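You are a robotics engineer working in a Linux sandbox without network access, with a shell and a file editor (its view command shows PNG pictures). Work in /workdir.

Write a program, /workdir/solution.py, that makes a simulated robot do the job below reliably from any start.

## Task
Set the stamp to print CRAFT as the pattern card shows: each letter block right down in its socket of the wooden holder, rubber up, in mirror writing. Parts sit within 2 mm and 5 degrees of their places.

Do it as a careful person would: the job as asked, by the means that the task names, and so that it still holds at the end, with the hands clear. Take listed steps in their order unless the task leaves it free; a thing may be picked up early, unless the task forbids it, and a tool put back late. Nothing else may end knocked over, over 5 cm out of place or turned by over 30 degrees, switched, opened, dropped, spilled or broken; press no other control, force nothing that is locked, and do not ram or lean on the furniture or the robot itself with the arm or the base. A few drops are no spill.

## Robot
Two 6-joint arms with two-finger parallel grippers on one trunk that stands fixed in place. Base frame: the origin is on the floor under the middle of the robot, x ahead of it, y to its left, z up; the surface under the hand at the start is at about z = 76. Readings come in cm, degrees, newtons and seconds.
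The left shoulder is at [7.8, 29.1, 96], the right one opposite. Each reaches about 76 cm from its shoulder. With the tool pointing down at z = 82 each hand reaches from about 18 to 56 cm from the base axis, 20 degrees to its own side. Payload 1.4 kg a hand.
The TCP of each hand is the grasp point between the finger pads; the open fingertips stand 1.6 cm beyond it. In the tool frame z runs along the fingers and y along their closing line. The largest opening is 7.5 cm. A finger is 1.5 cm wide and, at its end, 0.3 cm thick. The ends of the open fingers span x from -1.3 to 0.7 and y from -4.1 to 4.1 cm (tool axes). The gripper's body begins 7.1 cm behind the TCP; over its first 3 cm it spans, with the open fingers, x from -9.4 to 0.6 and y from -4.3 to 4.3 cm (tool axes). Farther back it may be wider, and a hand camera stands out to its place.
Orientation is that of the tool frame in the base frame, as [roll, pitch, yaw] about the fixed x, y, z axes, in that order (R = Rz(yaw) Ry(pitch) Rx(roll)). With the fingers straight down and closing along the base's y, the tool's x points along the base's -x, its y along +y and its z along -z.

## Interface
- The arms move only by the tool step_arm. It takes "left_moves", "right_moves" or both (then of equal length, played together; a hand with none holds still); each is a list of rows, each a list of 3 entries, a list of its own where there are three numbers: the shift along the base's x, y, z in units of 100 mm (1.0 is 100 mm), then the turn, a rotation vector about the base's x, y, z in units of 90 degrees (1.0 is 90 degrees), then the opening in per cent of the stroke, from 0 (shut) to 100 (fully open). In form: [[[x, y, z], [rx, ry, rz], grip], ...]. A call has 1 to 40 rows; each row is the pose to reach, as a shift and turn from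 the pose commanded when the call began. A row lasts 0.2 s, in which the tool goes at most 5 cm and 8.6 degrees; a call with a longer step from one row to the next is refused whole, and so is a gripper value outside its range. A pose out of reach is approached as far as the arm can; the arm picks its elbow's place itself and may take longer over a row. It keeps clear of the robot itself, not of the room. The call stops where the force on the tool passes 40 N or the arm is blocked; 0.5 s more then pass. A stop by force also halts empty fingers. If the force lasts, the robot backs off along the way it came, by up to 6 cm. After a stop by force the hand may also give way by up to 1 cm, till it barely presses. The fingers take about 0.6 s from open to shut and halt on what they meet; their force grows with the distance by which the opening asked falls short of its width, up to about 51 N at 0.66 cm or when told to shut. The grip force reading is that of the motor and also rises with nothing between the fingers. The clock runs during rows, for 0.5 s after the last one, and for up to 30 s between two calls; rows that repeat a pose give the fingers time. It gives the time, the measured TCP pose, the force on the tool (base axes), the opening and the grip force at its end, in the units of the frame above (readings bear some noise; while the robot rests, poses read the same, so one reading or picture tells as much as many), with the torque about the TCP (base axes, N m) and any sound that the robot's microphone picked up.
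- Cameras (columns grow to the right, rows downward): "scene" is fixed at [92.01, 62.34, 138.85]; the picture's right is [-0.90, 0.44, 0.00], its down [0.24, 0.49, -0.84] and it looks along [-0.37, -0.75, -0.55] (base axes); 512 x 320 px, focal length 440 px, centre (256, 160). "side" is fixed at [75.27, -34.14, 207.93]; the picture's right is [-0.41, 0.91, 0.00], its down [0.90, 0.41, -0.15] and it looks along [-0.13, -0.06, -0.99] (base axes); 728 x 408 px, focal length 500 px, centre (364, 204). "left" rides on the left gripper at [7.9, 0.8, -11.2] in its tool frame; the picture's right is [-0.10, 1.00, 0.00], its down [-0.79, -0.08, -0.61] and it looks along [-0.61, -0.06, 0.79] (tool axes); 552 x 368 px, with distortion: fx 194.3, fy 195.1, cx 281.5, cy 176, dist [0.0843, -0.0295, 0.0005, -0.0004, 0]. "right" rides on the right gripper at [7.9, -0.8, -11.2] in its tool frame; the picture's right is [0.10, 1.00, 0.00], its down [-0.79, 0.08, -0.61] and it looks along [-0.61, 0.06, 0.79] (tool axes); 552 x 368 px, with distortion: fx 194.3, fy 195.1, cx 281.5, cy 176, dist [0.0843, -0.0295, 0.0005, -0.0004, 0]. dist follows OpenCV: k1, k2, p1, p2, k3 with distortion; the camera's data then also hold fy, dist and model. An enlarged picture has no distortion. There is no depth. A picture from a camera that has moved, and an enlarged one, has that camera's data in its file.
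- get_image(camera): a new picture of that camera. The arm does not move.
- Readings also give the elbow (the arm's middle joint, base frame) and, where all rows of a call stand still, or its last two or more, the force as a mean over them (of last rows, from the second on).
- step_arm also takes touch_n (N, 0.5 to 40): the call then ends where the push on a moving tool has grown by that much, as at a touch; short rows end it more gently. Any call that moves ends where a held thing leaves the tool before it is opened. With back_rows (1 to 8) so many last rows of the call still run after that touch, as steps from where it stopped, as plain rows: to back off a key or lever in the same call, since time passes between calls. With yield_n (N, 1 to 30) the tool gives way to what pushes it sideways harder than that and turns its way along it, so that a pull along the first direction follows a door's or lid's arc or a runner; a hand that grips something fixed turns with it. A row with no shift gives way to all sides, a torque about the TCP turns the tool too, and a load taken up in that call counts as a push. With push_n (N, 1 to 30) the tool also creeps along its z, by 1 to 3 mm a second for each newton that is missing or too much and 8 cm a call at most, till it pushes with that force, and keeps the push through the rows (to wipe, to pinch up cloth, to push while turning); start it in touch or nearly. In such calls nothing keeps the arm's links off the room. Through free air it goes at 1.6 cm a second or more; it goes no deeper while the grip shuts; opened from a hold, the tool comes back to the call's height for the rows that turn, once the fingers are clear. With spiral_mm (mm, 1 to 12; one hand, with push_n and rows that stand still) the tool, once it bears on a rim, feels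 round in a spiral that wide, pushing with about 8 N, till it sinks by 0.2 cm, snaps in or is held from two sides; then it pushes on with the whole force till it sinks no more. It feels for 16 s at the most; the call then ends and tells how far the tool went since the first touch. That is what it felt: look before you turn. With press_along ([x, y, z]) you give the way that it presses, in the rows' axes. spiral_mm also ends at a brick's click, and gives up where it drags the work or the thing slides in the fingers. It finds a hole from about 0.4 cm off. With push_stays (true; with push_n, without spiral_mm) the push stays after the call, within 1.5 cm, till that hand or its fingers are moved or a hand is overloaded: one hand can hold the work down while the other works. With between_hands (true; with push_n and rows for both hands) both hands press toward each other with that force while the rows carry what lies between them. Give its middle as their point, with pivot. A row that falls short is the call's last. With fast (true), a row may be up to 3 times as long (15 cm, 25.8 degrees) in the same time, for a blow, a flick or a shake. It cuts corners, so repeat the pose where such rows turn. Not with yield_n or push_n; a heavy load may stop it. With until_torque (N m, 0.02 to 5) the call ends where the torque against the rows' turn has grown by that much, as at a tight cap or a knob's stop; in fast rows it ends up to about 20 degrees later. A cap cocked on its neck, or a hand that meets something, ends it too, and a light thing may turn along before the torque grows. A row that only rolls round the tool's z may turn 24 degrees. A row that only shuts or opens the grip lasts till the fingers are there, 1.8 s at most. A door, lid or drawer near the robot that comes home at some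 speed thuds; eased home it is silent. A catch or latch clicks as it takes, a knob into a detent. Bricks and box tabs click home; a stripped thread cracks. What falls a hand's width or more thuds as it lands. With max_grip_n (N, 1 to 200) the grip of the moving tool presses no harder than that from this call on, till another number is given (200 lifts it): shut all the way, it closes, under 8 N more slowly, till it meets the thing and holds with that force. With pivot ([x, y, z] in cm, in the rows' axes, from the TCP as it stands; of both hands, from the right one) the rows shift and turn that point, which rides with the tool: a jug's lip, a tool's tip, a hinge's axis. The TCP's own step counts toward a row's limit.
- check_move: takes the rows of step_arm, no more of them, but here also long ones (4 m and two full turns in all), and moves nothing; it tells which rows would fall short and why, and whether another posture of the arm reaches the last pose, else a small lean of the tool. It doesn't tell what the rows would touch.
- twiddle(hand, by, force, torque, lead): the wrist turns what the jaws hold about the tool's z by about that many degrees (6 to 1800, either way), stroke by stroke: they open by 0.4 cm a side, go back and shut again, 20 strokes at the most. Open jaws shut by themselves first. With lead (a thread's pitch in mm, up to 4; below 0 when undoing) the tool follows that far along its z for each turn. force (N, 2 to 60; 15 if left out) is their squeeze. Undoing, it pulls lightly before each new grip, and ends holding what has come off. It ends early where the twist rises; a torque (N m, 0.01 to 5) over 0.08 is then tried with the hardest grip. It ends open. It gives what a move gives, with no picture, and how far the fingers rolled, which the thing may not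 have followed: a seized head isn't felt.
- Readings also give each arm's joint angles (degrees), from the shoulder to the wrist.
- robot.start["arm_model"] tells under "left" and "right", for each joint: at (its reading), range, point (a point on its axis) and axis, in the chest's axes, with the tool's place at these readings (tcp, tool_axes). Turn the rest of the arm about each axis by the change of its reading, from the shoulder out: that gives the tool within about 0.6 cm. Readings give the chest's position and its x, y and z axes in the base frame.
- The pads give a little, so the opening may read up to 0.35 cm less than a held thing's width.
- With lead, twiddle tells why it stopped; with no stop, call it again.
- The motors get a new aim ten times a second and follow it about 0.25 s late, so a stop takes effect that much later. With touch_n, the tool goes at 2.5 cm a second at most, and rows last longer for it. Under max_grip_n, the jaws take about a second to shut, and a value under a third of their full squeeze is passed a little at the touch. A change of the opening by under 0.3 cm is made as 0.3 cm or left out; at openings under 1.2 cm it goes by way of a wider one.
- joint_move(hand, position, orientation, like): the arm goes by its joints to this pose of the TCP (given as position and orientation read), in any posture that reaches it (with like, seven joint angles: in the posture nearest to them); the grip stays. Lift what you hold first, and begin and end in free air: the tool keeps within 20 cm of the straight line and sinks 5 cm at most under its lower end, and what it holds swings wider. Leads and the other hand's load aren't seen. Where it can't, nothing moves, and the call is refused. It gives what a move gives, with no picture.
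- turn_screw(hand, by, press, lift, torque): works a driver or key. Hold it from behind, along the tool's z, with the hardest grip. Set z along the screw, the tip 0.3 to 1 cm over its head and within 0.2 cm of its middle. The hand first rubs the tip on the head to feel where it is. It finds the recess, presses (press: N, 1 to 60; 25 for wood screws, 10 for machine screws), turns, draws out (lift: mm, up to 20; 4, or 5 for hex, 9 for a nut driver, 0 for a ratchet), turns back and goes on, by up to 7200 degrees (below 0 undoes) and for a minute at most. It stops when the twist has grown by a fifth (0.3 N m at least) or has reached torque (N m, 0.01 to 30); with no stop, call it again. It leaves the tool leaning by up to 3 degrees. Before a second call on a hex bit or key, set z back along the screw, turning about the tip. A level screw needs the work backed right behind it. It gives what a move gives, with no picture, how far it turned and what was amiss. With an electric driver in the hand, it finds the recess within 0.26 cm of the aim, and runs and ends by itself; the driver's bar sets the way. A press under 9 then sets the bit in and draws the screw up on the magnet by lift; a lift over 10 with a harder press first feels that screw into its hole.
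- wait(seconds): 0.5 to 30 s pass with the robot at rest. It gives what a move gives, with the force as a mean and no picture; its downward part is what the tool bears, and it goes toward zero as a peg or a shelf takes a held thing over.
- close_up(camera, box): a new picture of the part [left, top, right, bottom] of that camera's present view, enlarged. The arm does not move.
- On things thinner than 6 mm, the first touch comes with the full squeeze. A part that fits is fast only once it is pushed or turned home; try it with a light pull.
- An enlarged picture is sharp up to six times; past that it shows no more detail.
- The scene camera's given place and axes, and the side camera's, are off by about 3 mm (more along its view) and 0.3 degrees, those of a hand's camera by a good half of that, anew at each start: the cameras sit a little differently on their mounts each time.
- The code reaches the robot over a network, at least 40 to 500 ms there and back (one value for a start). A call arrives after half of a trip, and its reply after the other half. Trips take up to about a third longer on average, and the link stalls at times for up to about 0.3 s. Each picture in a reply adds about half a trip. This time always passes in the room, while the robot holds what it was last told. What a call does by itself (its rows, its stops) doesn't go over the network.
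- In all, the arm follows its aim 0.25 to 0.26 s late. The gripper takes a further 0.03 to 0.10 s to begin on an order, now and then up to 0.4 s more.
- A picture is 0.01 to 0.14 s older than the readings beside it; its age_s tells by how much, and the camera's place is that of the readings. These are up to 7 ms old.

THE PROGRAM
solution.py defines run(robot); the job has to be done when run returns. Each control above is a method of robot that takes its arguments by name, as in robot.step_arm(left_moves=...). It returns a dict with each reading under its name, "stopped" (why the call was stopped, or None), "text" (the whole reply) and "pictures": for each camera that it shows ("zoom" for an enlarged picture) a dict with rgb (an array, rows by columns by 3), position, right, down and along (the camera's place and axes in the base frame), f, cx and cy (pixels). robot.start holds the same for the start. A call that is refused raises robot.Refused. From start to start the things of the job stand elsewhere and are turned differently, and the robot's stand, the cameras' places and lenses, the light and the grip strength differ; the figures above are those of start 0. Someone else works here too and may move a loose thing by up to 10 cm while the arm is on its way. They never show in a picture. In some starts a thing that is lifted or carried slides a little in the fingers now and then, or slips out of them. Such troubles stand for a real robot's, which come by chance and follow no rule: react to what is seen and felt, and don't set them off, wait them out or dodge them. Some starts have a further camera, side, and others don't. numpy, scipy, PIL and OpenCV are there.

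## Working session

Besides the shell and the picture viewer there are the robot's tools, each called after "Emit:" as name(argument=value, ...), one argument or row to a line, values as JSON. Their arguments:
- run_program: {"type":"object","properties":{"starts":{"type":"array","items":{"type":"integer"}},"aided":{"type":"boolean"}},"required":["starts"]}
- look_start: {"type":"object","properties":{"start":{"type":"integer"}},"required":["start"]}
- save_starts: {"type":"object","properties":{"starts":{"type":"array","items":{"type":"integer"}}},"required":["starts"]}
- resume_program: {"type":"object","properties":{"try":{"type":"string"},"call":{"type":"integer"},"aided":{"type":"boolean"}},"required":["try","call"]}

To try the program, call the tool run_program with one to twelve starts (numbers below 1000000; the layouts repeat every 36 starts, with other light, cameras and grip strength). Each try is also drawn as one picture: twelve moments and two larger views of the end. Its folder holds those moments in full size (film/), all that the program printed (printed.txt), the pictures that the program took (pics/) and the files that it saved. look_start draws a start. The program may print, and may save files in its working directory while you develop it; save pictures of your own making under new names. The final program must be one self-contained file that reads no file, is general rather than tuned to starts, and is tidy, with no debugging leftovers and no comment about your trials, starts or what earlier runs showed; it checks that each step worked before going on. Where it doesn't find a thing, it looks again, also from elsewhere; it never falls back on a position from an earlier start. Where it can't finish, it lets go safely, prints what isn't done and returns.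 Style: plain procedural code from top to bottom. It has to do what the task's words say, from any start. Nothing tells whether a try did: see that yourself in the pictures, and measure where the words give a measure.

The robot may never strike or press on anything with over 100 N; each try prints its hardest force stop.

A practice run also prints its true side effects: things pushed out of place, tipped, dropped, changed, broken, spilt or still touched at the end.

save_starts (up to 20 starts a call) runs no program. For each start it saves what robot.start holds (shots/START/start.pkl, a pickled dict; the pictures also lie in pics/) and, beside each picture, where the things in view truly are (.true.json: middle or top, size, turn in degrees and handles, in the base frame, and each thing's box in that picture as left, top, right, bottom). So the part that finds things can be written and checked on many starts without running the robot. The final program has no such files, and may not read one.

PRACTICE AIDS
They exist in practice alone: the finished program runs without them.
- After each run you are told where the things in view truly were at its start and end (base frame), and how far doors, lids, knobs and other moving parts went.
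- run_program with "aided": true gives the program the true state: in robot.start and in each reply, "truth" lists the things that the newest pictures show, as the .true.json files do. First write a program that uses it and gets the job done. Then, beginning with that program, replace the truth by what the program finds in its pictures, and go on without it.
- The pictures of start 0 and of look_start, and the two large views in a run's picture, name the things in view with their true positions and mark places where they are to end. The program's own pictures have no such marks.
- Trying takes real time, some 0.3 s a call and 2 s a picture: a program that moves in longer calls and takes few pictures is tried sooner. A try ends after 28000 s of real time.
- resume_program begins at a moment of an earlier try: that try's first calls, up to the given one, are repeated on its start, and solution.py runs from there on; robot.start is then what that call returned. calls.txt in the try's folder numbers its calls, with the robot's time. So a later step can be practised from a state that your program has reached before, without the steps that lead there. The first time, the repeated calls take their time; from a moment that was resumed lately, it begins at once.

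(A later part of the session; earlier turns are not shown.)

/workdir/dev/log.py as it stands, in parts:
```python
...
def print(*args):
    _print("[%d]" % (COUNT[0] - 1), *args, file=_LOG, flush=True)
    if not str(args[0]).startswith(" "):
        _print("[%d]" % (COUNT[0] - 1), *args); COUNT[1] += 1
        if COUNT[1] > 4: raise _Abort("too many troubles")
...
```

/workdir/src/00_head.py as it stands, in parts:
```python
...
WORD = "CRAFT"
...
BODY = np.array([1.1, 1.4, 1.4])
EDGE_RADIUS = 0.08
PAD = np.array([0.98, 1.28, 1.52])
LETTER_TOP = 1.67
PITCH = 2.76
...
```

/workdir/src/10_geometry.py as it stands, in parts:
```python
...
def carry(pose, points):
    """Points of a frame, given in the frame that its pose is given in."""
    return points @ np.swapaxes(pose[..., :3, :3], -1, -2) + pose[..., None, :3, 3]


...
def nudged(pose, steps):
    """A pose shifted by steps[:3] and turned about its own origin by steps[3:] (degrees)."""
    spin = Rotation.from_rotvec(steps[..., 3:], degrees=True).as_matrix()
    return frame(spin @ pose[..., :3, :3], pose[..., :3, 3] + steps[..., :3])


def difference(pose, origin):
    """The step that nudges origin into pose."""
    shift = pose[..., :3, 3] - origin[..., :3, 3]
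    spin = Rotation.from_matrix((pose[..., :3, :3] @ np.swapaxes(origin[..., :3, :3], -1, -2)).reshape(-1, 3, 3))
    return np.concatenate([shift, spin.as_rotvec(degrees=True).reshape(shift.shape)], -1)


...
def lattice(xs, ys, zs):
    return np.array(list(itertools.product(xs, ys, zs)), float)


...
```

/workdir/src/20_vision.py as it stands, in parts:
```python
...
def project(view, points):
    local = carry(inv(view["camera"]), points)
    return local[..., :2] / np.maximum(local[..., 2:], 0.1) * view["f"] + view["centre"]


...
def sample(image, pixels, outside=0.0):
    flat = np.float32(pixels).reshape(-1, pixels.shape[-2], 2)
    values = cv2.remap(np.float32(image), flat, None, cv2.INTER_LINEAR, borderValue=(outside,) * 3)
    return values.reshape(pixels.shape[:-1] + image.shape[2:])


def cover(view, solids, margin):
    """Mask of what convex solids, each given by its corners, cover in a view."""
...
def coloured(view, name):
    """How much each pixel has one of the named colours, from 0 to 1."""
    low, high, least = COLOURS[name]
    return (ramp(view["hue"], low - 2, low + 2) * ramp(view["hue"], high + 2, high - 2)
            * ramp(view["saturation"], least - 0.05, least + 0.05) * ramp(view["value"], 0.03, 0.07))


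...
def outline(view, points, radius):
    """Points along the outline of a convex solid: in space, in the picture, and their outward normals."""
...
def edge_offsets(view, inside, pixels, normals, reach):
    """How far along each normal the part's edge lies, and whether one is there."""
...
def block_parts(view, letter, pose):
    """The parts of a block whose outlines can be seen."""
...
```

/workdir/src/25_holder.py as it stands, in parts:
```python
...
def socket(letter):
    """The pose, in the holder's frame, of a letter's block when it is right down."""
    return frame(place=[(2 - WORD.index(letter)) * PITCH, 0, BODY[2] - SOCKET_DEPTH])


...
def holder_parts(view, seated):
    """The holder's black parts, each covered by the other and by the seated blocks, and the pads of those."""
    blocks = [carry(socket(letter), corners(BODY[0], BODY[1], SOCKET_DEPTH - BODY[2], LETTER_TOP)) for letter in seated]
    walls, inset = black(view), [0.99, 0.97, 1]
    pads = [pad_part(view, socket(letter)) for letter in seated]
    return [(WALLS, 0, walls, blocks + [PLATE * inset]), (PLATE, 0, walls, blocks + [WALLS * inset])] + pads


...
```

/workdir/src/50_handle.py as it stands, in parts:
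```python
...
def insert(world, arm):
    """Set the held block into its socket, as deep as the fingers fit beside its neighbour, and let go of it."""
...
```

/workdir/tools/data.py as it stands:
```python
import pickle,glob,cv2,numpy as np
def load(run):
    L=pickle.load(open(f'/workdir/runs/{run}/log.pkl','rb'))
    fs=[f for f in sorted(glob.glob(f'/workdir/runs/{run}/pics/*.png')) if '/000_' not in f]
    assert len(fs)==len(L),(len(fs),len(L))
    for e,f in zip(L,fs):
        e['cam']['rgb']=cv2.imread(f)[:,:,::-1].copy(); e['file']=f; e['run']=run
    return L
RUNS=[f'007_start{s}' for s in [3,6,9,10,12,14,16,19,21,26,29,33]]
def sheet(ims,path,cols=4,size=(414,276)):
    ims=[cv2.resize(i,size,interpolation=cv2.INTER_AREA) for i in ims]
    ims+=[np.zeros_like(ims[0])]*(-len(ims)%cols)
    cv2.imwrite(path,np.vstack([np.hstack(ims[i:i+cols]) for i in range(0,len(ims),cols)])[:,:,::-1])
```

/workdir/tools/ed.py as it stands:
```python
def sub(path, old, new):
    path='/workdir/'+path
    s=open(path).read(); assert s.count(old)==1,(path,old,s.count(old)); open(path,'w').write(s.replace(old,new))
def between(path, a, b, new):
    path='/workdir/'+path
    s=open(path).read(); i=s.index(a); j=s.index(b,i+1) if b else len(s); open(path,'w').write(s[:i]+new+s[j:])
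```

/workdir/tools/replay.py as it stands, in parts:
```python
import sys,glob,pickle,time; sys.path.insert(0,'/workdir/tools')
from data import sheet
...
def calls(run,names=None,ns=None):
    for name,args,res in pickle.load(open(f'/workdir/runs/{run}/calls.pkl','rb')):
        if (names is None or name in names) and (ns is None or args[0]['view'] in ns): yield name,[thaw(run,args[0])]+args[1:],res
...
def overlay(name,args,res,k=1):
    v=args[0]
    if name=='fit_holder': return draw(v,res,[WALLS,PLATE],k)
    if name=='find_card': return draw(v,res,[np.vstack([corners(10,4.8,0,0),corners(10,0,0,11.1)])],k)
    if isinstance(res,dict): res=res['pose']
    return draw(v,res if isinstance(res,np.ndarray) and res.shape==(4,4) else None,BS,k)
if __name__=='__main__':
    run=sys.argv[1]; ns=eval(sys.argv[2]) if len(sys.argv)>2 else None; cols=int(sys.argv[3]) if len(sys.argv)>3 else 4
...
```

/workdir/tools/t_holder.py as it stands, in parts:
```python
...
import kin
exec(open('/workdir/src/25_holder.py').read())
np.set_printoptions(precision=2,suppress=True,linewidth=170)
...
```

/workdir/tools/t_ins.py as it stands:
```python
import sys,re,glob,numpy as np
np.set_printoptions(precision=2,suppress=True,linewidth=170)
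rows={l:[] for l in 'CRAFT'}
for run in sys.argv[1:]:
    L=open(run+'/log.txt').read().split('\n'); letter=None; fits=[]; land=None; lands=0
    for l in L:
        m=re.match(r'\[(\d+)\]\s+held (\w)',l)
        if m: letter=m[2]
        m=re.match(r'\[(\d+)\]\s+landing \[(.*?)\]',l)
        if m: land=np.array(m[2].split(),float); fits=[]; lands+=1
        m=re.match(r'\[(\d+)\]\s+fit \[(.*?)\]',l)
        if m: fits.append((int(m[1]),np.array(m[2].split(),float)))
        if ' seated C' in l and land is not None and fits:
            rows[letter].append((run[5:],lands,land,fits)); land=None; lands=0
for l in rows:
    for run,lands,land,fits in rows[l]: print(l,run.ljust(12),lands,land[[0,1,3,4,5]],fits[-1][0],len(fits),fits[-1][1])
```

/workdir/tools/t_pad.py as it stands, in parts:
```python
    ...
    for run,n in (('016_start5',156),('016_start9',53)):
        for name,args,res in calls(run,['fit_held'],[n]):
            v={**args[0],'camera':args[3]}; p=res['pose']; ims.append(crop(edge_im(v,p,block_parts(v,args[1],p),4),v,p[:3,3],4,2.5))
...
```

```bash
cd /workdir && sed -i 's/land=None; lands=0$/land=None; lands=0; fits=[]/' tools/t_ins.py && sed -i 's/len(fits),fits\[-1\]\[1\])/len(fits),fits[0][1][:3],fits[-1][1][:3])/; s/land\[\[0,1,3,4,5\]\]/land[:2]/' tools/t_ins.py && python3 tools/t_ins.py runs/01[56]*
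```

```text
C 015_start0   4 [-0.02  0.05] 67 1 [-0.    0.06  0.56] [-0.    0.06  0.56]
C 015_start10  2 [-0.05 -0.04] 43 2 [-0.07  0.    0.83] [-0.01  0.06 -0.08]
C 015_start19  2 [-0.01 -0.04] 48 1 [-0.03  0.04  0.68] [-0.03  0.04  0.68]
C 015_start7   3 [0.01 0.02] 50 2 [-0.03 -0.04  0.88] [-0.01  0.07  0.02]
C 016_start1   2 [0.01 0.01] 43 2 [-0.01  0.01  0.83] [-0.    0.04 -0.03]
C 016_start12  4 [0.01 0.05] 50 2 [-0.02 -0.02  0.88] [0.01 0.04 0.1 ]
C 016_start14  3 [-0.04  0.04] 52 1 [-0.04  0.01  0.62] [-0.04  0.01  0.62]
C 016_start3   2 [-0.01 -0.02] 58 1 [0.03 0.02 0.45] [0.03 0.02 0.45]
C 016_start31  5 [ 0.02 -0.05] 56 1 [-0.07  0.04  0.55] [-0.07  0.04  0.55]
C 016_start5   5 [ 0.01 -0.03] 50 2 [-0.01  0.05  0.75] [-0.03  0.08 -0.1 ]
C 016_start6   5 [ 0.01 -0.02] 46 1 [-0.03  0.03  0.48] [-0.03  0.03  0.48]
C 016_start9   5 [-0.1   0.12] 55 1 [-0.1   0.03  0.66] [-0.1   0.03  0.66]
R 015_start0   3 [-0.05  0.03] 85 1 [0.09 0.18 0.44] [0.09 0.18 0.44]
R 015_start10  2 [-0.01 -0.  ] 67 2 [-0.01  0.05  0.75] [ 0.05  0.18 -0.16]
R 015_start19  3 [-0.03  0.03] 75 1 [0.04 0.02 0.3 ] [0.04 0.02 0.3 ]
R 015_start7   4 [-0.05  0.02] 72 2 [0.05 0.09 0.84] [0.09 0.16 0.69]
R 016_start1   3 [0.02 0.  ] 71 1 [0.06 0.1  0.7 ] [0.06 0.1  0.7 ]
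R 016_start12  2 [ 0.04 -0.06] 68 1 [0.12 0.26 0.28] [0.12 0.26 0.28]
R 016_start14  2 [ 0.01 -0.04] 70 1 [0.02 0.04 0.41] [0.02 0.04 0.41]
R 016_start3   5 [-0.05 -0.  ] 80 1 [0.09 0.02 0.3 ] [0.09 0.02 0.3 ]
R 016_start31  2 [-0.02 -0.02] 81 2 [0.   0.02 0.76] [ 0.04  0.2  -0.26]
R 016_start5   2 [-0.01  0.01] 77 1 [ 0.   -0.02  0.67] [ 0.   -0.02  0.67]
R 016_start6   3 [-0.    0.07] 73 1 [0.04 0.09 0.68] [0.04 0.09 0.68]
R 016_start9   2 [-0.01 -0.07] 101 2 [0.04 0.07 0.7 ] [ 0.06  0.2  -0.21]
A 015_start0   3 [-0.03 -0.02] 105 2 [-0.   -0.07  0.72] [-0.03 -0.06  0.13]
A 015_start10  3 [-0.    0.06] 96 1 [-0.04 -0.03  0.63] [-0.04 -0.03  0.63]
A 015_start19  3 [-0.06  0.01] 102 1 [-0.07  0.07  0.46] [-0.07  0.07  0.46]
A 015_start7   4 [ 0.06 -0.01] 103 2 [-0.03 -0.05  0.86] [-0.04 -0.    0.07]
A 016_start1   2 [-0.02 -0.05] 102 1 [-0.03 -0.05  0.69] [-0.03 -0.05  0.69]
A 016_start12  3 [-0.04 -0.03] 97 2 [-0.08 -0.06  0.89] [-0.05 -0.02  0.09]
A 016_start14  2 [0.01 0.  ] 127 2 [-0.   -0.05  0.87] [-0.02 -0.    0.  ]
A 016_start31  5 [-0.01  0.01] 126 2 [-0.05 -0.03  0.82] [-0.05  0.04 -0.04]
A 016_start5   2 [-0.02  0.06] 106 2 [-0.02 -0.02  0.83] [-0.04  0.   -0.02]
A 016_start6   4 [ 0.04 -0.05] 103 1 [-0.03 -0.01  0.5 ] [-0.03 -0.01  0.5 ]
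A 016_start9   5 [-0.   -0.08] 131 1 [-0.01  0.02  0.45] [-0.01  0.02  0.45]
F 015_start0   2 [0.03 0.05] 121 1 [0.   0.04 0.69] [0.   0.04 0.69]
F 015_start10  2 [ 0.04 -0.06] 124 2 [-0.01 -0.04  0.82] [-0.03  0.03 -0.01]
F 015_start19  3 [0.05 0.01] 129 1 [-0.03  0.    0.38] [-0.03  0.    0.38]
F 015_start7   3 [ 0.06 -0.03] 123 2 [-0.01  0.02  0.94] [-0.04 -0.04  0.01]
F 016_start1   5 [ 0.03 -0.09] 126 2 [0.02 0.   0.76] [-0.01  0.02  0.1 ]
F 016_start12  4 [0.   0.01] 117 1 [-0.01 -0.02  0.54] [-0.01 -0.02  0.54]
F 016_start14  4 [ 0.02 -0.07] 158 2 [ 0.01 -0.04  0.84] [ 0.01  0.04 -0.05]
F 016_start31  2 [ 0.01 -0.01] 144 2 [-0.04  0.05  0.7 ] [-0.04  0.09 -0.09]
F 016_start5   3 [-0.06  0.01] 135 2 [-0.03 -0.02  0.78] [-0.02 -0.01  0.11]
F 016_start6   4 [0.02 0.  ] 133 2 [ 0.02 -0.03  0.89] [-0.    0.05  0.29]
F 016_start9   3 [ 0.02 -0.02] 161 2 [0.01 0.03 0.72] [-0.02  0.06  0.02]
T 015_start0   10 [-0.08 -0.1 ] 160 1 [0.05 0.04 0.52] [0.05 0.04 0.52]
T 015_start19  2 [-0.02 -0.03] 148 2 [-0.12 -0.2   0.85] [-0.13 -0.14  0.28]
T 015_start7   5 [0.04 0.02] 148 2 [-0.12 -0.15  0.83] [ 0.12  0.27 -0.31]
T 016_start1   4 [-0.02 -0.04] 148 1 [-0.05 -0.04  0.62] [-0.05 -0.04  0.62]
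T 016_start12  4 [-0.02 -0.03] 148 2 [ 0.01 -0.05  0.89] [-0.03  0.07  0.07]
T 016_start14  2 [ 0.   -0.01] 183 1 [-0.12 -0.08  0.67] [-0.12 -0.08  0.67]
T 016_start31  2 [-0.04  0.  ] 171 2 [-0.02  0.    0.8 ] [-0.06  0.01  0.02]
T 016_start5   5 [-0.1  -0.11] 162 1 [-0.01 -0.19  0.64] [-0.01 -0.19  0.64]
T 016_start6   2 [ 0.01 -0.03] 164 2 [ 0.01 -0.05  0.85] [-0.03 -0.    0.05]
T 016_start9   2 [-0.05 -0.04] 188 2 [-0.05 -0.01  0.84] [-0.07  0.03  0.05]
```

```bash
cd /workdir && cat > tools/t_cal.py <<'EOF'
import sys; sys.path.insert(0,'/workdir/tools')
from replay import *
import re
names=['pad_x','pad_y','pad_top','pad_bot','body_x','body_y','body_top','body_bot','wall_x','wall_y','wall_top','wall_bot','plate_x','plate_y','plate_top','plate_bot','px_pad','px_body','px_black','pitch','radius']
def rows(view,pose,parts,kinds):
    A=[];B=[];G=[];K=[]
    for (points,radius,inside,covers),kind in zip(parts,kinds):
        places,pixels,normals=outline(view,carry(pose,points),radius)
        if len(places)==0: continue
        gap,found,seen=edge_offsets(view,inside,pixels,normals,3)
        seen&=sample(view["hidden"]|cover(view,[carry(pose,c) for c in covers],2),pixels)<.5
        ok=found&seen
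        if ok.sum()==0: continue
        places,normals,gap=places[ok],normals[ok],gap[ok]
        moved=carry(nudged(pose,np.eye(6)*0.01)@inv(pose),places)
        A.append(((project(view,moved)-project(view,places))*normals).sum(2).T/0.01); G.append(gap)
        loc=carry(inv(pose),places); mid=points.mean(0); half=np.ptp(points,axis=0)/2; u=(loc-mid)/half
        def d(v): return ((project(view,carry(pose,loc+0.01*v))-project(view,places))*normals).sum(1)/0.01
        b=np.zeros((len(gap),len(names)))
        b[:,names.index(kind+'_x')]=d(u*X); b[:,names.index(kind+'_y')]=d(u*Y)
        b[:,names.index(kind+'_top')]=d((u+1)/2*Z); b[:,names.index(kind+'_bot')]=d((1-u)/2*Z)
        b[:,names.index('px_'+{'wall':'black','plate':'black'}.get(kind,kind))]=1
        if kind=='pad': b[:,names.index('pitch')]=d(np.tile(X*mid[0]/PITCH,(len(u),1)))
        if kind=='body':
            depth=(places-view['camera'][:3,3])@view['camera'][:3,2]; b[:,names.index('radius')]=view['f']/depth-d(u)
        B.append(b)
    return (np.vstack(A),np.vstack(B),np.concatenate(G)) if A else None
if __name__=='__main__':
    out=[]
    for run in sys.argv[1:]:
        for name,args,res in calls(run,['fit_holder','fit_held']):
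            if res is None: continue
            if name=='fit_holder':
                v=args[0]; dist=norm(res[:3,3]-v['camera'][:3,3])
                if dist>30: continue
                r=rows(v,res,holder_parts(v,args[2]),['wall','plate']+['pad']*5); tag=''.join(args[2])
            else:
                v={**args[0],'camera':args[3]}; r=rows(v,res['pose'],block_parts(v,args[1],res['pose']),['body','pad']); tag=args[1]; dist=0
            if r: out.append((run,name,v['n'],tag,dist,v['f'],r))
    pickle.dump(out,open('out/cal.pkl','wb')); print(len(out))
EOF
time python3 tools/t_cal.py $(ls runs | grep -E '^01[56]')
cat > tools/t_cal2.py <<'EOF'
import sys; sys.path.insert(0,'/workdir/tools')
from t_cal import *
out=pickle.load(open('out/cal.pkl','rb'))
def solve(items,free,prior=0.1):
    idx=[names.index(n) for n in free]; th=np.zeros(len(idx)); steps=[np.zeros(6) for _ in items]
    for it in range(8):
        H=np.diag([1/(1 if n.startswith('px') else prior)**2 for n in free]); g=np.zeros(len(idx)); cache=[]; res=[]
        for (A,B,G),s in zip([i[-1] for i in items],steps):
            B=B[:,idx]; r=G-A@s-B@th; w=1/(1+(r/1.0)**2)**2; res.append(r)
            Aw=A.T*w; M=inv(Aw@A+np.diag([1,1,1,.3,.3,.3])); C=Aw@B
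            H+=(B.T*w)@B-C.T@M@C; g+=(B.T*w)@G-C.T@M@(Aw@G); cache.append((M,Aw,B,G))
        th=np.linalg.solve(H,g); steps=[M@Aw@(G-B@th) for M,Aw,B,G in cache]
    return ' '.join('%s %.3f'%x for x in zip(free,th))+' | mad %.3f n %d'%(np.median(abs(np.concatenate(res))),len(items)),np.array(steps)
if __name__=='__main__':
  held=[o for o in out if o[1]=='fit_held']; hold=[o for o in out if o[1]=='fit_holder']
  for l in 'CRAFT':
    it=[o for o in held if o[3]==l]
    print(l,solve(it,['px_black'])[0]); print(l,solve(it,['pad_x','pad_y','pad_top','pad_bot','body_y','body_bot'])[0])
  for tag in ['','C','CR','CRA','CRAF','CRAFT']:
    it=[o for o in hold if o[3]==tag]
    print(tag,solve(it,['px_body'])[0]); print(tag,solve(it,['wall_y','wall_bot','plate_x','plate_y','plate_top','plate_bot','px_black']+['pad_x','pad_y','pad_top','pad_bot','pitch']*bool(tag))[0])
EOF
python3 tools/t_cal2.py
```

```text
1061
C px_black 0.000 | mad 0.239 n 104
C pad_x -0.005 pad_y -0.025 pad_top -0.011 pad_bot 0.000 body_y -0.003 body_bot 0.040 | mad 0.132 n 104
R px_black 0.000 | mad 0.286 n 102
R pad_x -0.010 pad_y -0.023 pad_top 0.003 pad_bot 0.072 body_y -0.022 body_bot 0.045 | mad 0.202 n 102
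A px_black 0.000 | mad 0.236 n 108
A pad_x -0.005 pad_y -0.029 pad_top -0.047 pad_bot -0.030 body_y -0.005 body_bot 0.000 | mad 0.152 n 108
F px_black 0.000 | mad 0.219 n 101
F pad_x -0.005 pad_y -0.026 pad_top -0.016 pad_bot -0.004 body_y -0.005 body_bot 0.028 | mad 0.149 n 101
T px_black 0.000 | mad 0.248 n 99
T pad_x -0.008 pad_y -0.034 pad_top 0.008 pad_bot 0.054 body_y -0.009 body_bot 0.049 | mad 0.176 n 99
 px_body 0.000 | mad 0.058 n 8
 wall_y -0.005 wall_bot -0.000 plate_x 0.001 plate_y 0.013 plate_top -0.009 plate_bot -0.021 px_black -0.057 | mad 0.043 n 8
C px_body 0.000 | mad 0.069 n 169
C wall_y -0.003 wall_bot -0.000 plate_x -0.002 plate_y -0.003 plate_top -0.007 plate_bot -0.061 px_black -0.146 pad_x 0.018 pad_y -0.006 pad_top -0.068 pad_bot 0.057 pitch 0.012 | mad 0.052 n 169
CR px_body 0.000 | mad 0.177 n 93
CR wall_y -0.013 wall_bot 0.000 plate_x -0.008 plate_y -0.012 plate_top -0.008 plate_bot -0.025 px_black 0.407 pad_x 0.009 pad_y -0.019 pad_top -0.014 pad_bot 0.060 pitch 0.014 | mad 0.075 n 93
CRA px_body 0.000 | mad 0.218 n 88
CRA wall_y -0.005 wall_bot -0.000 plate_x -0.011 plate_y -0.004 plate_top 0.016 plate_bot -0.021 px_black 0.357 pad_x 0.016 pad_y 0.004 pad_top -0.053 pad_bot 0.078 pitch 0.027 | mad 0.098 n 88
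CRAF px_body 0.000 | mad 0.226 n 99
CRAF wall_y 0.004 wall_bot 0.000 plate_x -0.003 plate_y -0.001 plate_top 0.015 plate_bot -0.051 px_black -0.155 pad_x 0.010 pad_y -0.012 pad_top -0.040 pad_bot 0.057 pitch 0.012 | mad 0.157 n 99
CRAFT px_body 0.000 | mad 0.208 n 90
CRAFT wall_y 0.012 wall_bot 0.000 plate_x 0.005 plate_y 0.009 plate_top 0.004 plate_bot -0.080 px_black -0.839 pad_x 0.001 pad_y -0.031 pad_top -0.037 pad_bot 0.033 pitch -0.000 | mad 0.156 n 90
real	0m35.067s
user	0m34.238s
sys	0m0.964s
```

```bash
cd /workdir && tools/lg 016_start5 136 164 "saw|seated" | cut -c1-130; grep "holder share" runs/016_start5/log.txt | awk '{n=substr($1,2)+0; if(n>=140&&n<=163) print}'; python3 tools/t_hold.py CRAF 016_start5:157,161 015_start7:147 015_start19:145
```

```text
[136] holder [ 43.08 -12.17 79.4 1.63 0.67 -17.38]
[136] grasp T left 0.0 0.0 0.0 k 1 phi 340 cost 3.6 [-22. 34. 12. -66. 3. 9.]
[139] grasp T left 0.0 0.0 0.0 k 1 phi 340 cost 2.7 [-24. 36. 11. -66. 5. 13.]
[142] grasp T left 0.0 0.0 0.0 k 1 phi 340 cost 2.6 [-24. 35. 11. -66. 5. 13.]
[143] at grasp [-0.08 0.16 -0.11 0.23 0.37 -0.05] seen shift [-0.05 0.04 0.11]
[144] at grasp [-0.13 0.14 0.04 0.2 0.34 0.12] seen shift [ 0.01 0.17 -0.02]
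[144] opening 2.1 [-0.13 0.13 0.04 0.2 0.34 0.12]
[145] held T [-0.07 -0.13 0.22 0.01 1.21 -0.16] share 0.88 share 0.89 sure 6.48 match 0.90 score 8.10
[145] rest [36.5 -3. 77.4] up [0. 0. 1.] tip 0 cost 3.5 [-47. 38. 8. -67. -1. -3.]
[147] holder [ 43.64 -13.89 79.27 0.2 1.27 -16.17]
[148] held T [ 0.02 0.01 -0.03 -0.07 -0.18 0.11] share 0.82 share 0.81 sure 6.50 match 0.84 score 8.01
[148] fit [-1.43 -1.16 6.63 -0.21 1.65 -1.69] opening 2.1
[149] holder [ 43.55 -13.83 79.43 0.88 0.43 -15.49]
[150] held T [ 0.02 -0. -0.02 0.03 0.3 0.17] share 0.85 share 0.85 sure 6.53 match 0.86 score 8.30
[150] fit [-0.28 0.25 3.4 -0.95 -0.69 -0.53] opening 2.1
[151] holder [ 43.56 -13.58 79.54 1.23 -0.41 -14.89]
[152] held T [ 0.12 0.01 -0.13 -0.2 0.85 0.1 ] share 0.83 share 0.82 sure 6.43 match 0.83 score 7.56
[152] fit [-0.16 -0.08 0.81 -2.06 -0.16 -0.97] opening 2.1
[152] landing [-0.12 -0.06 -0.05 -1.84 -0.29 -0.97] height -0.29
[152] settled [ 0.02 -0.58 0.63 -0.28 -0.12 -0.1 ] step [-0.26 0.04 1.01] expect [-0.03 -0.09 -0.05 -1.75 -0.72 -0.11]
[153] holder [ 43.65 -13.58 79.52 1.18 -0.12 -14.92]
[154] held T [ 0.04 0. -0.06 0.01 -0.06 0.08] share 0.84 share 0.83 sure 6.43 match 0.85 score 8.16
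[154] fit [-0.02 0.01 1.43 -1.11 -0.87 -0.02] opening 2.1
[154] landing [-0.05 -0.12 -0.05 -1.47 -0.65 -0.02] height 0.33
[154] settled [-0.03 0.03 0.84 0.31 -0.12 -0.04] step [-0.01 -0.04 0.01] expect [-0.16 -0.4 -0.05 -2.07 -0.44 -0.11]
[155] holder [ 43.66 -13.57 79.51 1.2 0.02 -14.96]
[156] held T [ 0.04 0. -0.05 -0. -0.01 0.09] share 0.85 share 0.85 sure 6.38 match 0.85 score 8.17
[156] fit [-0. -0.13 1.72 -1.23 -0.86 -0.08] opening 2.1
[156] landing [-0.07 -0.33 -0.05 -1.86 -0.49 -0.09] height 0.62
[156] settled [ 0.02 -0.25 0.9 0. 0.09 0.12] step [-0.71 0.31 -0.01] expect [-0.19 -0.24 -0.05 -1.45 -0.33 0.16]
[157] holder [ 43.63 -13.64 79.49 1.11 0.21 -15.01]
[158] held T [ 0.05 0. -0.07 0.03 -0.11 0.04] share 0.86 share 0.86 sure 6.39 match 0.85 score 8.16
[158] fit [-0.16 -0.02 1.6 -0.76 -0.46 0.23] opening 2.1
[158] landing [-0.22 -0.19 -0.05 -1.28 -0.15 0.22] height 0.50
[158] settled [ 0.04 -0.1 1.03 -0.16 0.07 -0.04] step [-0.61 -0.3 -0.14] expect [-0.2 -0.21 -0.05 -1.17 -0.41 0.02]
[159] holder [ 43.6 -13.58 79.52 1.22 -0.03 -14.87]
[160] held T [ 0.1 0.01 -0.12 -0.26 0.77 0.06] share 0.83 share 0.84 sure 6.36 match 0.84 score 8.08
[160] fit [-0.11 -0.05 1.16 -1.21 -0.66 -0.18] opening 2.1
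[160] landing [-0.1 -0.11 -0.05 -1.31 -0.6 -0.18] height 0.06
[160] settled [-0.02 -0.36 0.15 0.13 -0.06 -0.03] step [-0.33 -0.27 0.26] expect [-0.02 -0.12 -0.05 -1.4 -1.02 -0.07]
[161] holder [ 43.6 -13.5 79.41 1.2 -0.05 -14.82]
[162] held T [ 0.13 0.01 -0.15 -0.08 0.92 0.12] share 0.81 share 0.84 sure 6.54 match 0.85 score 7.10
[162] fit [-0.01 -0.19 0.64 -1.85 -0.71 -0.18] opening 2.1
[163] holder [ 43.72 -13.97 79.37 -0.26 2.01 -16.63]
[163] Looking again: block T can't be found.
[147]    holder share 0.77 score 1.71 [0.76 0.75 0.77 0.76 0.31]
[149]    holder share 0.82 score 1.67 [0.82 0.82 0.82 0.82 0.82]
[151]    holder share 0.80 score 1.54 [0.8  0.77 0.79 0.17 0.78]
[153]    holder share 0.84 score 1.59 [0.84 0.31 0.84 0.14 0.84]
[155]    holder share 0.85 score 1.61 [0.85 0.85 0.85 0.16 0.85]
[157]    holder share 0.84 score 1.61 [0.84 0.82 0.82 0.21 0.84]
[159]    holder share 0.82 score 1.59 [0.82 0.82 0.82 0.15 0.82]
[161]    holder share 0.81 score 1.57 [0.79 0.81 0.81 0.21 0.81]
[163]    holder share 0.57 score 2.00 [0.56 0.56 0.56 0.31 0.57]
   holder share 0.84 score 1.61 [0.84 0.82 0.82 0.21 0.84]
   holder share 0.81 score 1.57 [0.79 0.81 0.81 0.21 0.81]
   holder share 0.63 score 1.51 [0.26 0.63 0.24 0.25 0.63]
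   holder share 0.73 score 1.55 [0.71 0.71 0.73 0.31 0.73]
```

View /workdir/out/a.png

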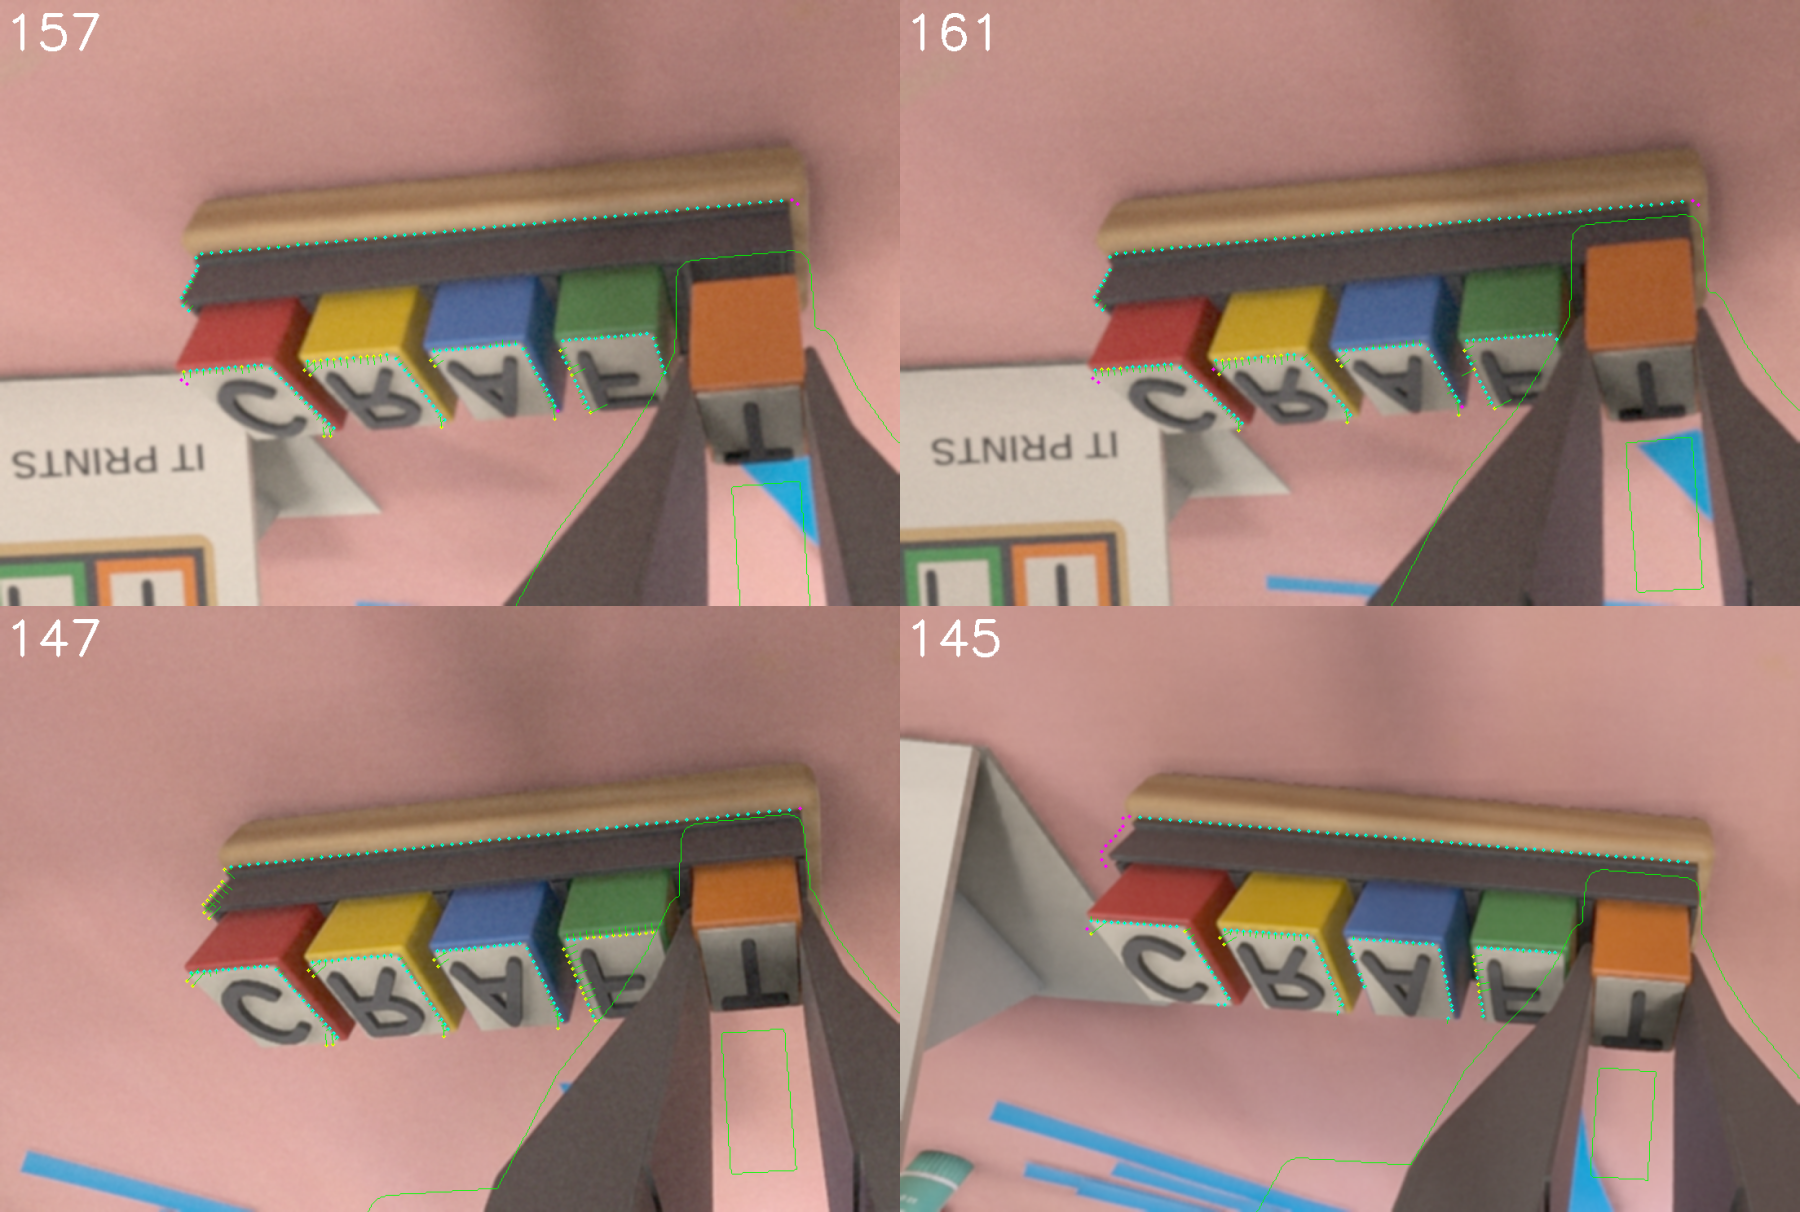

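```bash
cd /workdir && cat > tools/t_cal3.py <<'EOF'
from t_cal2 import *
held=[o for o in out if o[1]=='fit_held']
for free in (['pad_x','pad_y','pad_top','radius'],['pad_x','pad_y','pad_top','radius','body_bot','pad_bot'],['pad_x','pad_y','pad_top','radius','body_bot','body_y']):
  for l in list('CRAFT')+['CRAFT']:
    it=[o for o in held if o[3] in l]
    s,steps=solve(it,free); print(l,s,np.median(steps,0))
EOF
cd tools && python3 - <<'EOF'
import os; os.chdir('/workdir'); import sys; sys.path.insert(0,'tools'); exec(open('tools/t_cal3.py').read())
EOF
```

```text
C pad_x -0.008 pad_y -0.026 pad_top -0.038 radius 0.038 | mad 0.137 n 104 [ 0.09 -0.01 -0.14 -0.06 -0.72  0.  ]
R pad_x -0.011 pad_y -0.035 pad_top -0.046 radius 0.018 | mad 0.203 n 102 [ 0.05 -0.01 -0.13  0.06 -1.05  0.03]
A pad_x -0.010 pad_y -0.035 pad_top -0.029 radius 0.059 | mad 0.160 n 108 [ 0.08 -0.   -0.12 -0.08 -0.49 -0.01]
F pad_x -0.010 pad_y -0.033 pad_top -0.024 radius 0.053 | mad 0.158 n 101 [ 0.07 -0.   -0.12 -0.09 -0.59 -0.  ]
T pad_x -0.011 pad_y -0.037 pad_top -0.038 radius 0.040 | mad 0.175 n 99 [ 0.08 -0.   -0.13 -0.02 -0.86  0.  ]
CRAFT pad_x -0.010 pad_y -0.034 pad_top -0.033 radius 0.047 | mad 0.166 n 514 [ 0.08 -0.   -0.13 -0.04 -0.69  0.01]
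C pad_x -0.007 pad_y -0.027 pad_top -0.005 radius 0.018 body_bot 0.044 pad_bot 0.008 | mad 0.132 n 104 [ 0.07 -0.01 -0.09 -0.03 -0.44 -0.02]
R pad_x -0.013 pad_y -0.027 pad_top -0.042 radius 0.053 body_bot 0.002 pad_bot 0.037 | mad 0.198 n 102 [ 0.08 -0.01 -0.15  0.02 -1.31  0.04]
A pad_x -0.008 pad_y -0.032 pad_top -0.040 radius 0.039 body_bot -0.001 pad_bot -0.023 | mad 0.154 n 108 [ 0.07 -0.   -0.12 -0.05 -0.22 -0.02]
F pad_x -0.007 pad_y -0.029 pad_top -0.020 radius 0.030 body_bot 0.018 pad_bot -0.009 | mad 0.151 n 101 [ 0.06 -0.   -0.09 -0.05 -0.33 -0.01]
T pad_x -0.012 pad_y -0.040 pad_top 0.023 radius 0.060 body_bot 0.053 pad_bot 0.071 | mad 0.171 n 99 [ 0.11 -0.   -0.09 -0.02 -1.1   0.01]
CRAFT pad_x -0.009 pad_y -0.033 pad_top -0.028 radius 0.037 body_bot 0.009 pad_bot -0.001 | mad 0.165 n 514 [ 0.07 -0.   -0.11 -0.03 -0.57  0.  ]
C pad_x -0.007 pad_y -0.027 pad_top -0.012 radius 0.016 body_bot 0.036 body_y -0.001 | mad 0.132 n 104 [ 0.07 -0.01 -0.1  -0.03 -0.43 -0.02]
R pad_x -0.012 pad_y -0.031 pad_top -0.067 radius 0.045 body_bot -0.022 body_y 0.004 | mad 0.201 n 102 [ 0.06 -0.01 -0.16  0.03 -1.24  0.04]
A pad_x -0.009 pad_y -0.033 pad_top -0.018 radius 0.038 body_bot 0.019 body_y -0.005 | mad 0.149 n 108 [ 0.08 -0.   -0.1  -0.05 -0.24 -0.01]
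F pad_x -0.008 pad_y -0.030 pad_top -0.013 radius 0.024 body_bot 0.025 body_y -0.004 | mad 0.148 n 101 [ 0.06 -0.   -0.08 -0.05 -0.35 -0.01]
T pad_x -0.012 pad_y -0.039 pad_top -0.047 radius 0.048 body_bot -0.017 body_y -0.004 | mad 0.172 n 99 [ 0.08  0.   -0.15 -0.02 -1.1   0.01]
CRAFT pad_x -0.009 pad_y -0.033 pad_top -0.027 radius 0.030 body_bot 0.009 body_y -0.005 | mad 0.162 n 514 [ 0.07 -0.   -0.11 -0.03 -0.55  0.  ]
```

```bash
cd /workdir && cp -r src src_ctx4 && python3 - <<'EOF'
import sys; sys.path.insert(0,'tools')
from ed import *
sub('src/00_head.py','EDGE_RADIUS = 0.08\nPAD = np.array([0.98, 1.28, 1.52])','EDGE_RADIUS = 0.12\nPAD = np.array([0.97, 1.25, 1.5])')
sub('src/25_holder.py','[0.99, 0.97, 1]','[0.96, 0.97, 1]')
EOF
cat > tools/t_fit.py <<'EOF'
import sys; sys.path.insert(0,'/workdir/tools')
import replay
from replay import *
import re,io,contextlib
def quiet(f,*a):
    with contextlib.redirect_stdout(io.StringIO()): return f(*a)
def insertions(run):
    L=open('runs/'+run+'/log.txt').read().split('\n'); letter=None; land=None; first=None
    for l in L:
        m=re.match(r'\[(\d+)\]\s+held (\w)',l)
        if m: letter=m[2]; last=int(m[1]); first=first or last
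        if ' at grasp' in l: first=None
        if ' landing' in l: land=last
        if ' seated C' in l and land: yield letter,first,land,last; land=None
def sunk(view,letter,held):
    pts=lattice(np.linspace(-.6,.6,5),[-BODY[1]],np.arange(-1.35,0,.05))
    return (sample(coloured(view,letter),project(view,carry(held,pts)))<.5).mean()*1.35
def one(run):
    out=[]
    ins=list(insertions(run)); ns=[n+d for i in ins for n in i[1:] for d in (0,-1)]
    C={(name,a[0]['n']):(a,r) for name,a,r in calls(run,['fit_holder','fit_held'],ns)}
    for letter,first,land,last in ins:
        a,r=C['fit_held',first]; held0=quiet(fit_held,*a)['pose']; s='%s %-12s %d'%(letter,run,last)
        for n in (land,last):
            a,r=C['fit_held',n]; held=quiet(fit_held,*a)['pose']; mount=a[3]; v={**a[0],'camera':mount}
            a,r=C['fit_holder',n-1]; H=quiet(fit_holder,a[0],a[1],list(WORD[:WORD.index(letter)]))
            if H is None: s+=' NONE'; continue
            e=lambda h: difference(inv(H)@a[0]['camera']@inv(mount)@h,socket(letter))
            s+=' | %s %s sunk %.2f dH %s'%(e(held0)[:3],e(held)[1:3],sunk(v,letter,held),difference(H,r)[2:3])
        out.append(s)
    return out
if __name__=='__main__':
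    from multiprocessing import Pool
    for s in sorted(sum(Pool(2).map(one,sys.argv[1:]),[]),key=lambda s:WORD.index(s[0])): print(s)
EOF
export OMP_NUM_THREADS=1; time python3 tools/t_fit.py $(ls runs | grep -E '^01[56]')
```

```text
C 015_start0   67 | [-0.09  0.11  1.75] [0.1  1.76] sunk 0.05 dH [0.] | [ 0.02 -0.05  0.74] [-0.08  0.77] sunk 0.30 dH [-0.]
C 015_start10  43 | [-0.01  0.16  1.93] [0.14 1.94] sunk 0.05 dH [-0.] | [ 0.01 -0.05  0.11] [-0.09  0.14] sunk 0.90 dH [-0.]
C 015_start19  48 | [0.   0.16 1.86] [0.12 1.91] sunk 0.05 dH [-0.] | [ 0.02 -0.03  0.81] [-0.08  0.88] sunk 0.19 dH [-0.]
C 015_start7   50 | [-0.05  0.13  1.8 ] [0.12 1.81] sunk 0.04 dH [0.] | [ 0.01 -0.03  0.2 ] [-0.05  0.22] sunk 0.80 dH [-0.]
C 016_start1   43 | [-0.11  0.14  1.88] [0.12 1.91] sunk 0.06 dH [0.] | [ 0.01 -0.05  0.12] [-0.09  0.16] sunk 0.94 dH [-0.]
C 016_start12  50 | [-0.02  0.23  1.83] [0.16 1.91] sunk 0.05 dH [0.] | [ 0.02 -0.03  0.16] [-0.12  0.22] sunk 0.90 dH [-0.]
C 016_start14  52 | [-0.06  0.18  1.64] [0.16 1.67] sunk 0.04 dH [0.] | [ 0.01 -0.04  0.72] [-0.08  0.77] sunk 0.30 dH [-0.01]
C 016_start3   58 | [-0.14  0.23  2.05] [0.19 2.1 ] sunk 0.05 dH [0.01] | [ 0.01 -0.06  0.57] [-0.14  0.67] sunk 0.51 dH [0.]
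C 016_start31  56 | [0.1  0.04 1.76] [-0.    1.81] sunk 0.03 dH [-0.02] | [ 0.01 -0.06  0.69] [-0.13  0.72] sunk 0.42 dH [-0.04]
C 016_start5   50 | [-0.11  0.09  1.85] [0.06 1.89] sunk 0.06 dH [0.01] | [ 0.02 -0.03  0.1 ] [-0.06  0.14] sunk 0.85 dH [-0.01]
C 016_start6   46 | [-0.03  0.24  2.16] [0.17 2.25] sunk 0.05 dH [0.] | [ 0.01 -0.04  0.56] [-0.14  0.64] sunk 0.50 dH [-0.01]
C 016_start9   55 | [0.01 0.31 1.94] [0.25 1.99] sunk 0.03 dH [-0.02] | [ 0.   -0.06  0.73] [-0.16  0.78] sunk 0.35 dH [-0.04]
R 015_start0   85 | [-0.28  0.33  2.2 ] [0.32 2.2 ] sunk 0.02 dH [0.07] | [0.07 0.06 0.55] [0.01 0.57] sunk 0.39 dH [-0.03]
R 015_start10  67 | [0.   0.2  1.86] [0.14 1.94] sunk 0.01 dH [0.02] | [ 0.02 -0.    0.07] [-0.1   0.14] sunk 0.90 dH [-0.05]
R 015_start19  75 | [-0.09  0.37  1.77] [0.32 1.84] sunk 0.00 dH [0.02] | [0.01 0.01 0.3 ] [-0.07  0.36] sunk 0.61 dH [-0.03]
R 015_start7   72 | [-0.14  0.08  1.65] [0.07 1.66] sunk 0.00 dH [-0.03] | [0.07 0.05 0.76] [0.02 0.77] sunk 0.21 dH [-0.03]
R 016_start1   71 | [-0.15  0.13  1.89] [0.09 1.92] sunk 0.01 dH [0.02] | [ 0.03 -0.04  0.87] [-0.11  0.91] sunk 0.16 dH [-0.03]
R 016_start12  68 | [-0.02  0.27  2.21] [0.22 2.24] sunk 0.02 dH [0.05] | [0.12 0.13 0.38] [0.05 0.43] sunk 0.50 dH [-0.02]
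R 016_start14  70 | [-0.07  0.22  1.9 ] [0.21 1.92] sunk 0.01 dH [0.07] | [ 0.03 -0.02  0.55] [-0.05  0.59] sunk 0.35 dH [0.04]
R 016_start3   80 | [-0.24  0.44  2.03] [0.38 2.06] sunk 0.00 dH [0.04] | [0.06 0.04 0.28] [-0.06  0.33] sunk 0.67 dH [-0.02]
R 016_start31  81 | [0.01 0.02 1.68] [-0.01  1.73] sunk 0.01 dH [-0.] | [ 0.03  0.04 -0.05] [-0.03 -0.  ] sunk 0.93 dH [-0.03]
R 016_start5   77 | [-0.15  0.22  1.59] [0.19 1.6 ] sunk 0.02 dH [0.1] | [ 0.01 -0.04  0.7 ] [-0.08  0.72] sunk 0.27 dH [0.04]
R 016_start6   73 | [-0.05  0.2   1.91] [0.14 1.99] sunk 0.02 dH [0.02] | [ 0.02 -0.07  0.88] [-0.16  0.96] sunk 0.20 dH [-0.03]
R 016_start9   101 | [0.02 0.15 2.18] [0.11 2.21] sunk 0.02 dH [0.03] | [ 0.03  0.03 -0.01] [-0.04  0.03] sunk 0.95 dH [-0.04]
A 015_start0   105 | [0.08 0.02 1.52] [0.03 1.5 ] sunk 0.00 dH [-0.04] | [-0.05 -0.11  0.16] [-0.13  0.13] sunk 0.90 dH [-0.02]
A 015_start10  96 | [0.01 0.39 2.11] [0.37 2.13] sunk 0.02 dH [0.06] | [ 0.   -0.08  0.75] [-0.1   0.77] sunk 0.21 dH [0.07]
A 015_start19  102 | [-0.09  0.11  1.94] [0.07 1.99] sunk 0.01 dH [0.03] | [-0.03 -0.08  0.65] [-0.15  0.69] sunk 0.40 dH [0.03]
A 015_start7   103 | [-0.06  0.15  1.87] [0.11 1.92] sunk 0.01 dH [0.03] | [-0.02 -0.08  0.17] [-0.14  0.21] sunk 0.85 dH [0.]
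A 016_start1   102 | [-0.19  0.11  1.94] [0.06 2.  ] sunk 0.00 dH [0.03] | [-0.04 -0.07  0.88] [-0.13  0.92] sunk 0.30 dH [0.05]
A 016_start12  97 | [-0.12  0.14  1.92] [0.08 1.98] sunk 0.00 dH [0.02] | [-0.05 -0.09  0.17] [-0.18  0.22] sunk 0.90 dH [0.01]
A 016_start14  127 | [-0.04  0.23  1.85] [0.21 1.88] sunk 0.00 dH [0.08] | [ 0.01 -0.07  0.14] [-0.11  0.17] sunk 0.86 dH [0.05]
A 016_start31  126 | [0.03 0.15 2.09] [0.09 2.15] sunk 0.01 dH [0.04] | [-0.03 -0.08  0.1 ] [-0.17  0.16] sunk 0.95 dH [0.05]
A 016_start5   106 | [-0.17  0.21  2.  ] [0.19 2.02] sunk 0.00 dH [0.07] | [-0.03 -0.09  0.16] [-0.12  0.19] sunk 0.85 dH [0.03]
A 016_start6   103 | [-0.07  0.29  2.47] [0.23 2.53] sunk 0.01 dH [0.03] | [-0.05 -0.1   0.61] [-0.18  0.66] sunk 0.45 dH [-0.03]
A 016_start9   131 | [0.   0.14 1.78] [0.08 1.84] sunk 0.00 dH [0.07] | [-0.01  0.    0.44] [-0.09  0.5 ] sunk 0.50 dH [0.06]
F 015_start0   121 | [0.14 0.1  1.62] [0.04 1.68] sunk 0.01 dH [-0.] | [-0.02 -0.03  0.77] [-0.1   0.82] sunk 0.25 dH [-0.02]
F 015_start10  124 | [0.04 0.11 1.86] [0.1  1.87] sunk 0.04 dH [0.04] | [ 0.01 -0.09  0.2 ] [-0.12  0.22] sunk 0.85 dH [0.01]
F 015_start19  129 | [0.04 0.15 1.75] [0.13 1.77] sunk 0.01 dH [0.04] | [ 0.01 -0.06  0.52] [-0.08  0.55] sunk 0.46 dH [0.04]
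F 015_start7   123 | [0.08 0.09 1.38] [0.08 1.38] sunk 0.00 dH [-0.02] | [-0.04 -0.05  0.06] [-0.08  0.06] sunk 0.96 dH [0.]
F 016_start1   126 | [-0.11  0.03  1.92] [-0.01  1.96] sunk 0.03 dH [-0.03] | [-0.02 -0.05  0.18] [-0.11  0.22] sunk 0.85 dH [-0.03]
F 016_start12  117 | [-0.07  0.27  2.13] [0.22 2.19] sunk 0.04 dH [-0.03] | [ 0.   -0.05  0.58] [-0.13  0.63] sunk 0.46 dH [0.]
F 016_start14  158 | [-0.03  0.14  1.94] [0.12 1.96] sunk 0.01 dH [0.07] | [ 0.02 -0.06  0.13] [-0.08  0.17] sunk 0.83 dH [-0.01]
F 016_start31  144 | [0.05 0.18 2.27] [0.12 2.35] sunk 0.02 dH [0.01] | [-0.02 -0.05  0.09] [-0.13  0.17] sunk 0.90 dH [0.01]
F 016_start5   135 | [-0.11  0.07  1.99] [0.06 1.79] sunk 0.04 dH [0.05] | [ 0.03 -0.09  0.54] [-0.1   0.33] sunk 0.70 dH [0.02]
F 016_start6   133 | [-0.04  0.15  1.83] [0.08 1.9 ] sunk 0.00 dH [0.01] | [-0.01 -0.03  0.36] [-0.12  0.41] sunk 0.65 dH [-0.01]
F 016_start9   161 | [0.04 0.06 1.58] [0.   1.63] sunk 0.01 dH [-0.02] | [-0.02 -0.02  0.08] [-0.11  0.14] sunk 0.90 dH [-0.]
T 015_start0   160 | [0.24 0.17 2.54] [0.12 2.59] sunk 0.04 dH [-0.01] | [ 0.03 -0.04  0.63] [-0.11  0.67] sunk 0.40 dH [-0.02]
T 015_start19  148 | [-0.07  0.12  1.67] [0.09 1.7 ] sunk 0.01 dH [0.01] | [-0.08 -0.15  0.28] [-0.22  0.32] sunk 0.87 dH [0.05]
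T 015_start7   148 | [0.26 0.17 2.1 ] [0.13 2.14] sunk 0.03 dH [-0.] | [-0.03 -0.02  0.08] [-0.07  0.11] sunk 0.90 dH [-0.19]
T 016_start1   148 | [-0.23  0.15  1.97] [0.11 1.96] sunk 0.00 dH [-0.01] | [-0.04 -0.04  0.64] [-0.1   0.68] sunk 0.40 dH [0.]
T 016_start12  148 | [-0.1   0.14  1.94] [0.1  1.97] sunk 0.00 dH [0.01] | [-0.01 -0.02  0.13] [-0.11  0.19] sunk 0.87 dH [0.]
T 016_start14  183 | [-0.06  0.29  1.63] [0.26 1.67] sunk 0.02 dH [0.15] | [-0.01 -0.02  0.55] [-0.07  0.6 ] sunk 0.38 dH [0.2]
T 016_start31  171 | [-0.01  0.27  2.18] [0.22 2.23] sunk 0.03 dH [0.03] | [ 0.05  0.06 -0.08] [-0.03 -0.02] sunk 0.95 dH [0.15]
T 016_start5   162 | [-0.24 -0.51  1.62] [-0.62  1.69] sunk 0.05 dH [-0.24] | [-0.04 -0.34  0.79] [-0.44  0.86] sunk 0.05 dH [-0.04]
T 016_start6   164 | [-0.    0.18  1.42] [0.12 1.48] sunk 0.02 dH [0.1] | [-0.01 -0.02  0.05] [-0.11  0.11] sunk 0.95 dH [0.03]
T 016_start9   188 | [-0.06  0.15  1.82] [0.11 1.85] sunk 0.02 dH [0.02] | [-0.02 -0.01  0.07] [-0.1   0.13] sunk 0.92 dH [0.04]
real	0m47.337s
user	1m28.856s
sys	0m0.319s
```

```bash
cd /workdir && python3 tools/t_hold.py CRAF 016_start5:157,159,161 015_start19:147
```

```text
   holder share 0.75 score 1.61 [0.73 0.75 0.75 0.18 0.75]
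   holder share 0.74 score 1.60 [0.73 0.73 0.74 0.14 0.73]
   holder share 0.82 score 1.56 [0.81 0.82 0.82 0.17 0.81]
   holder share 0.71 score 1.54 [0.25 0.71 0.71 0.26 0.7 ]
```

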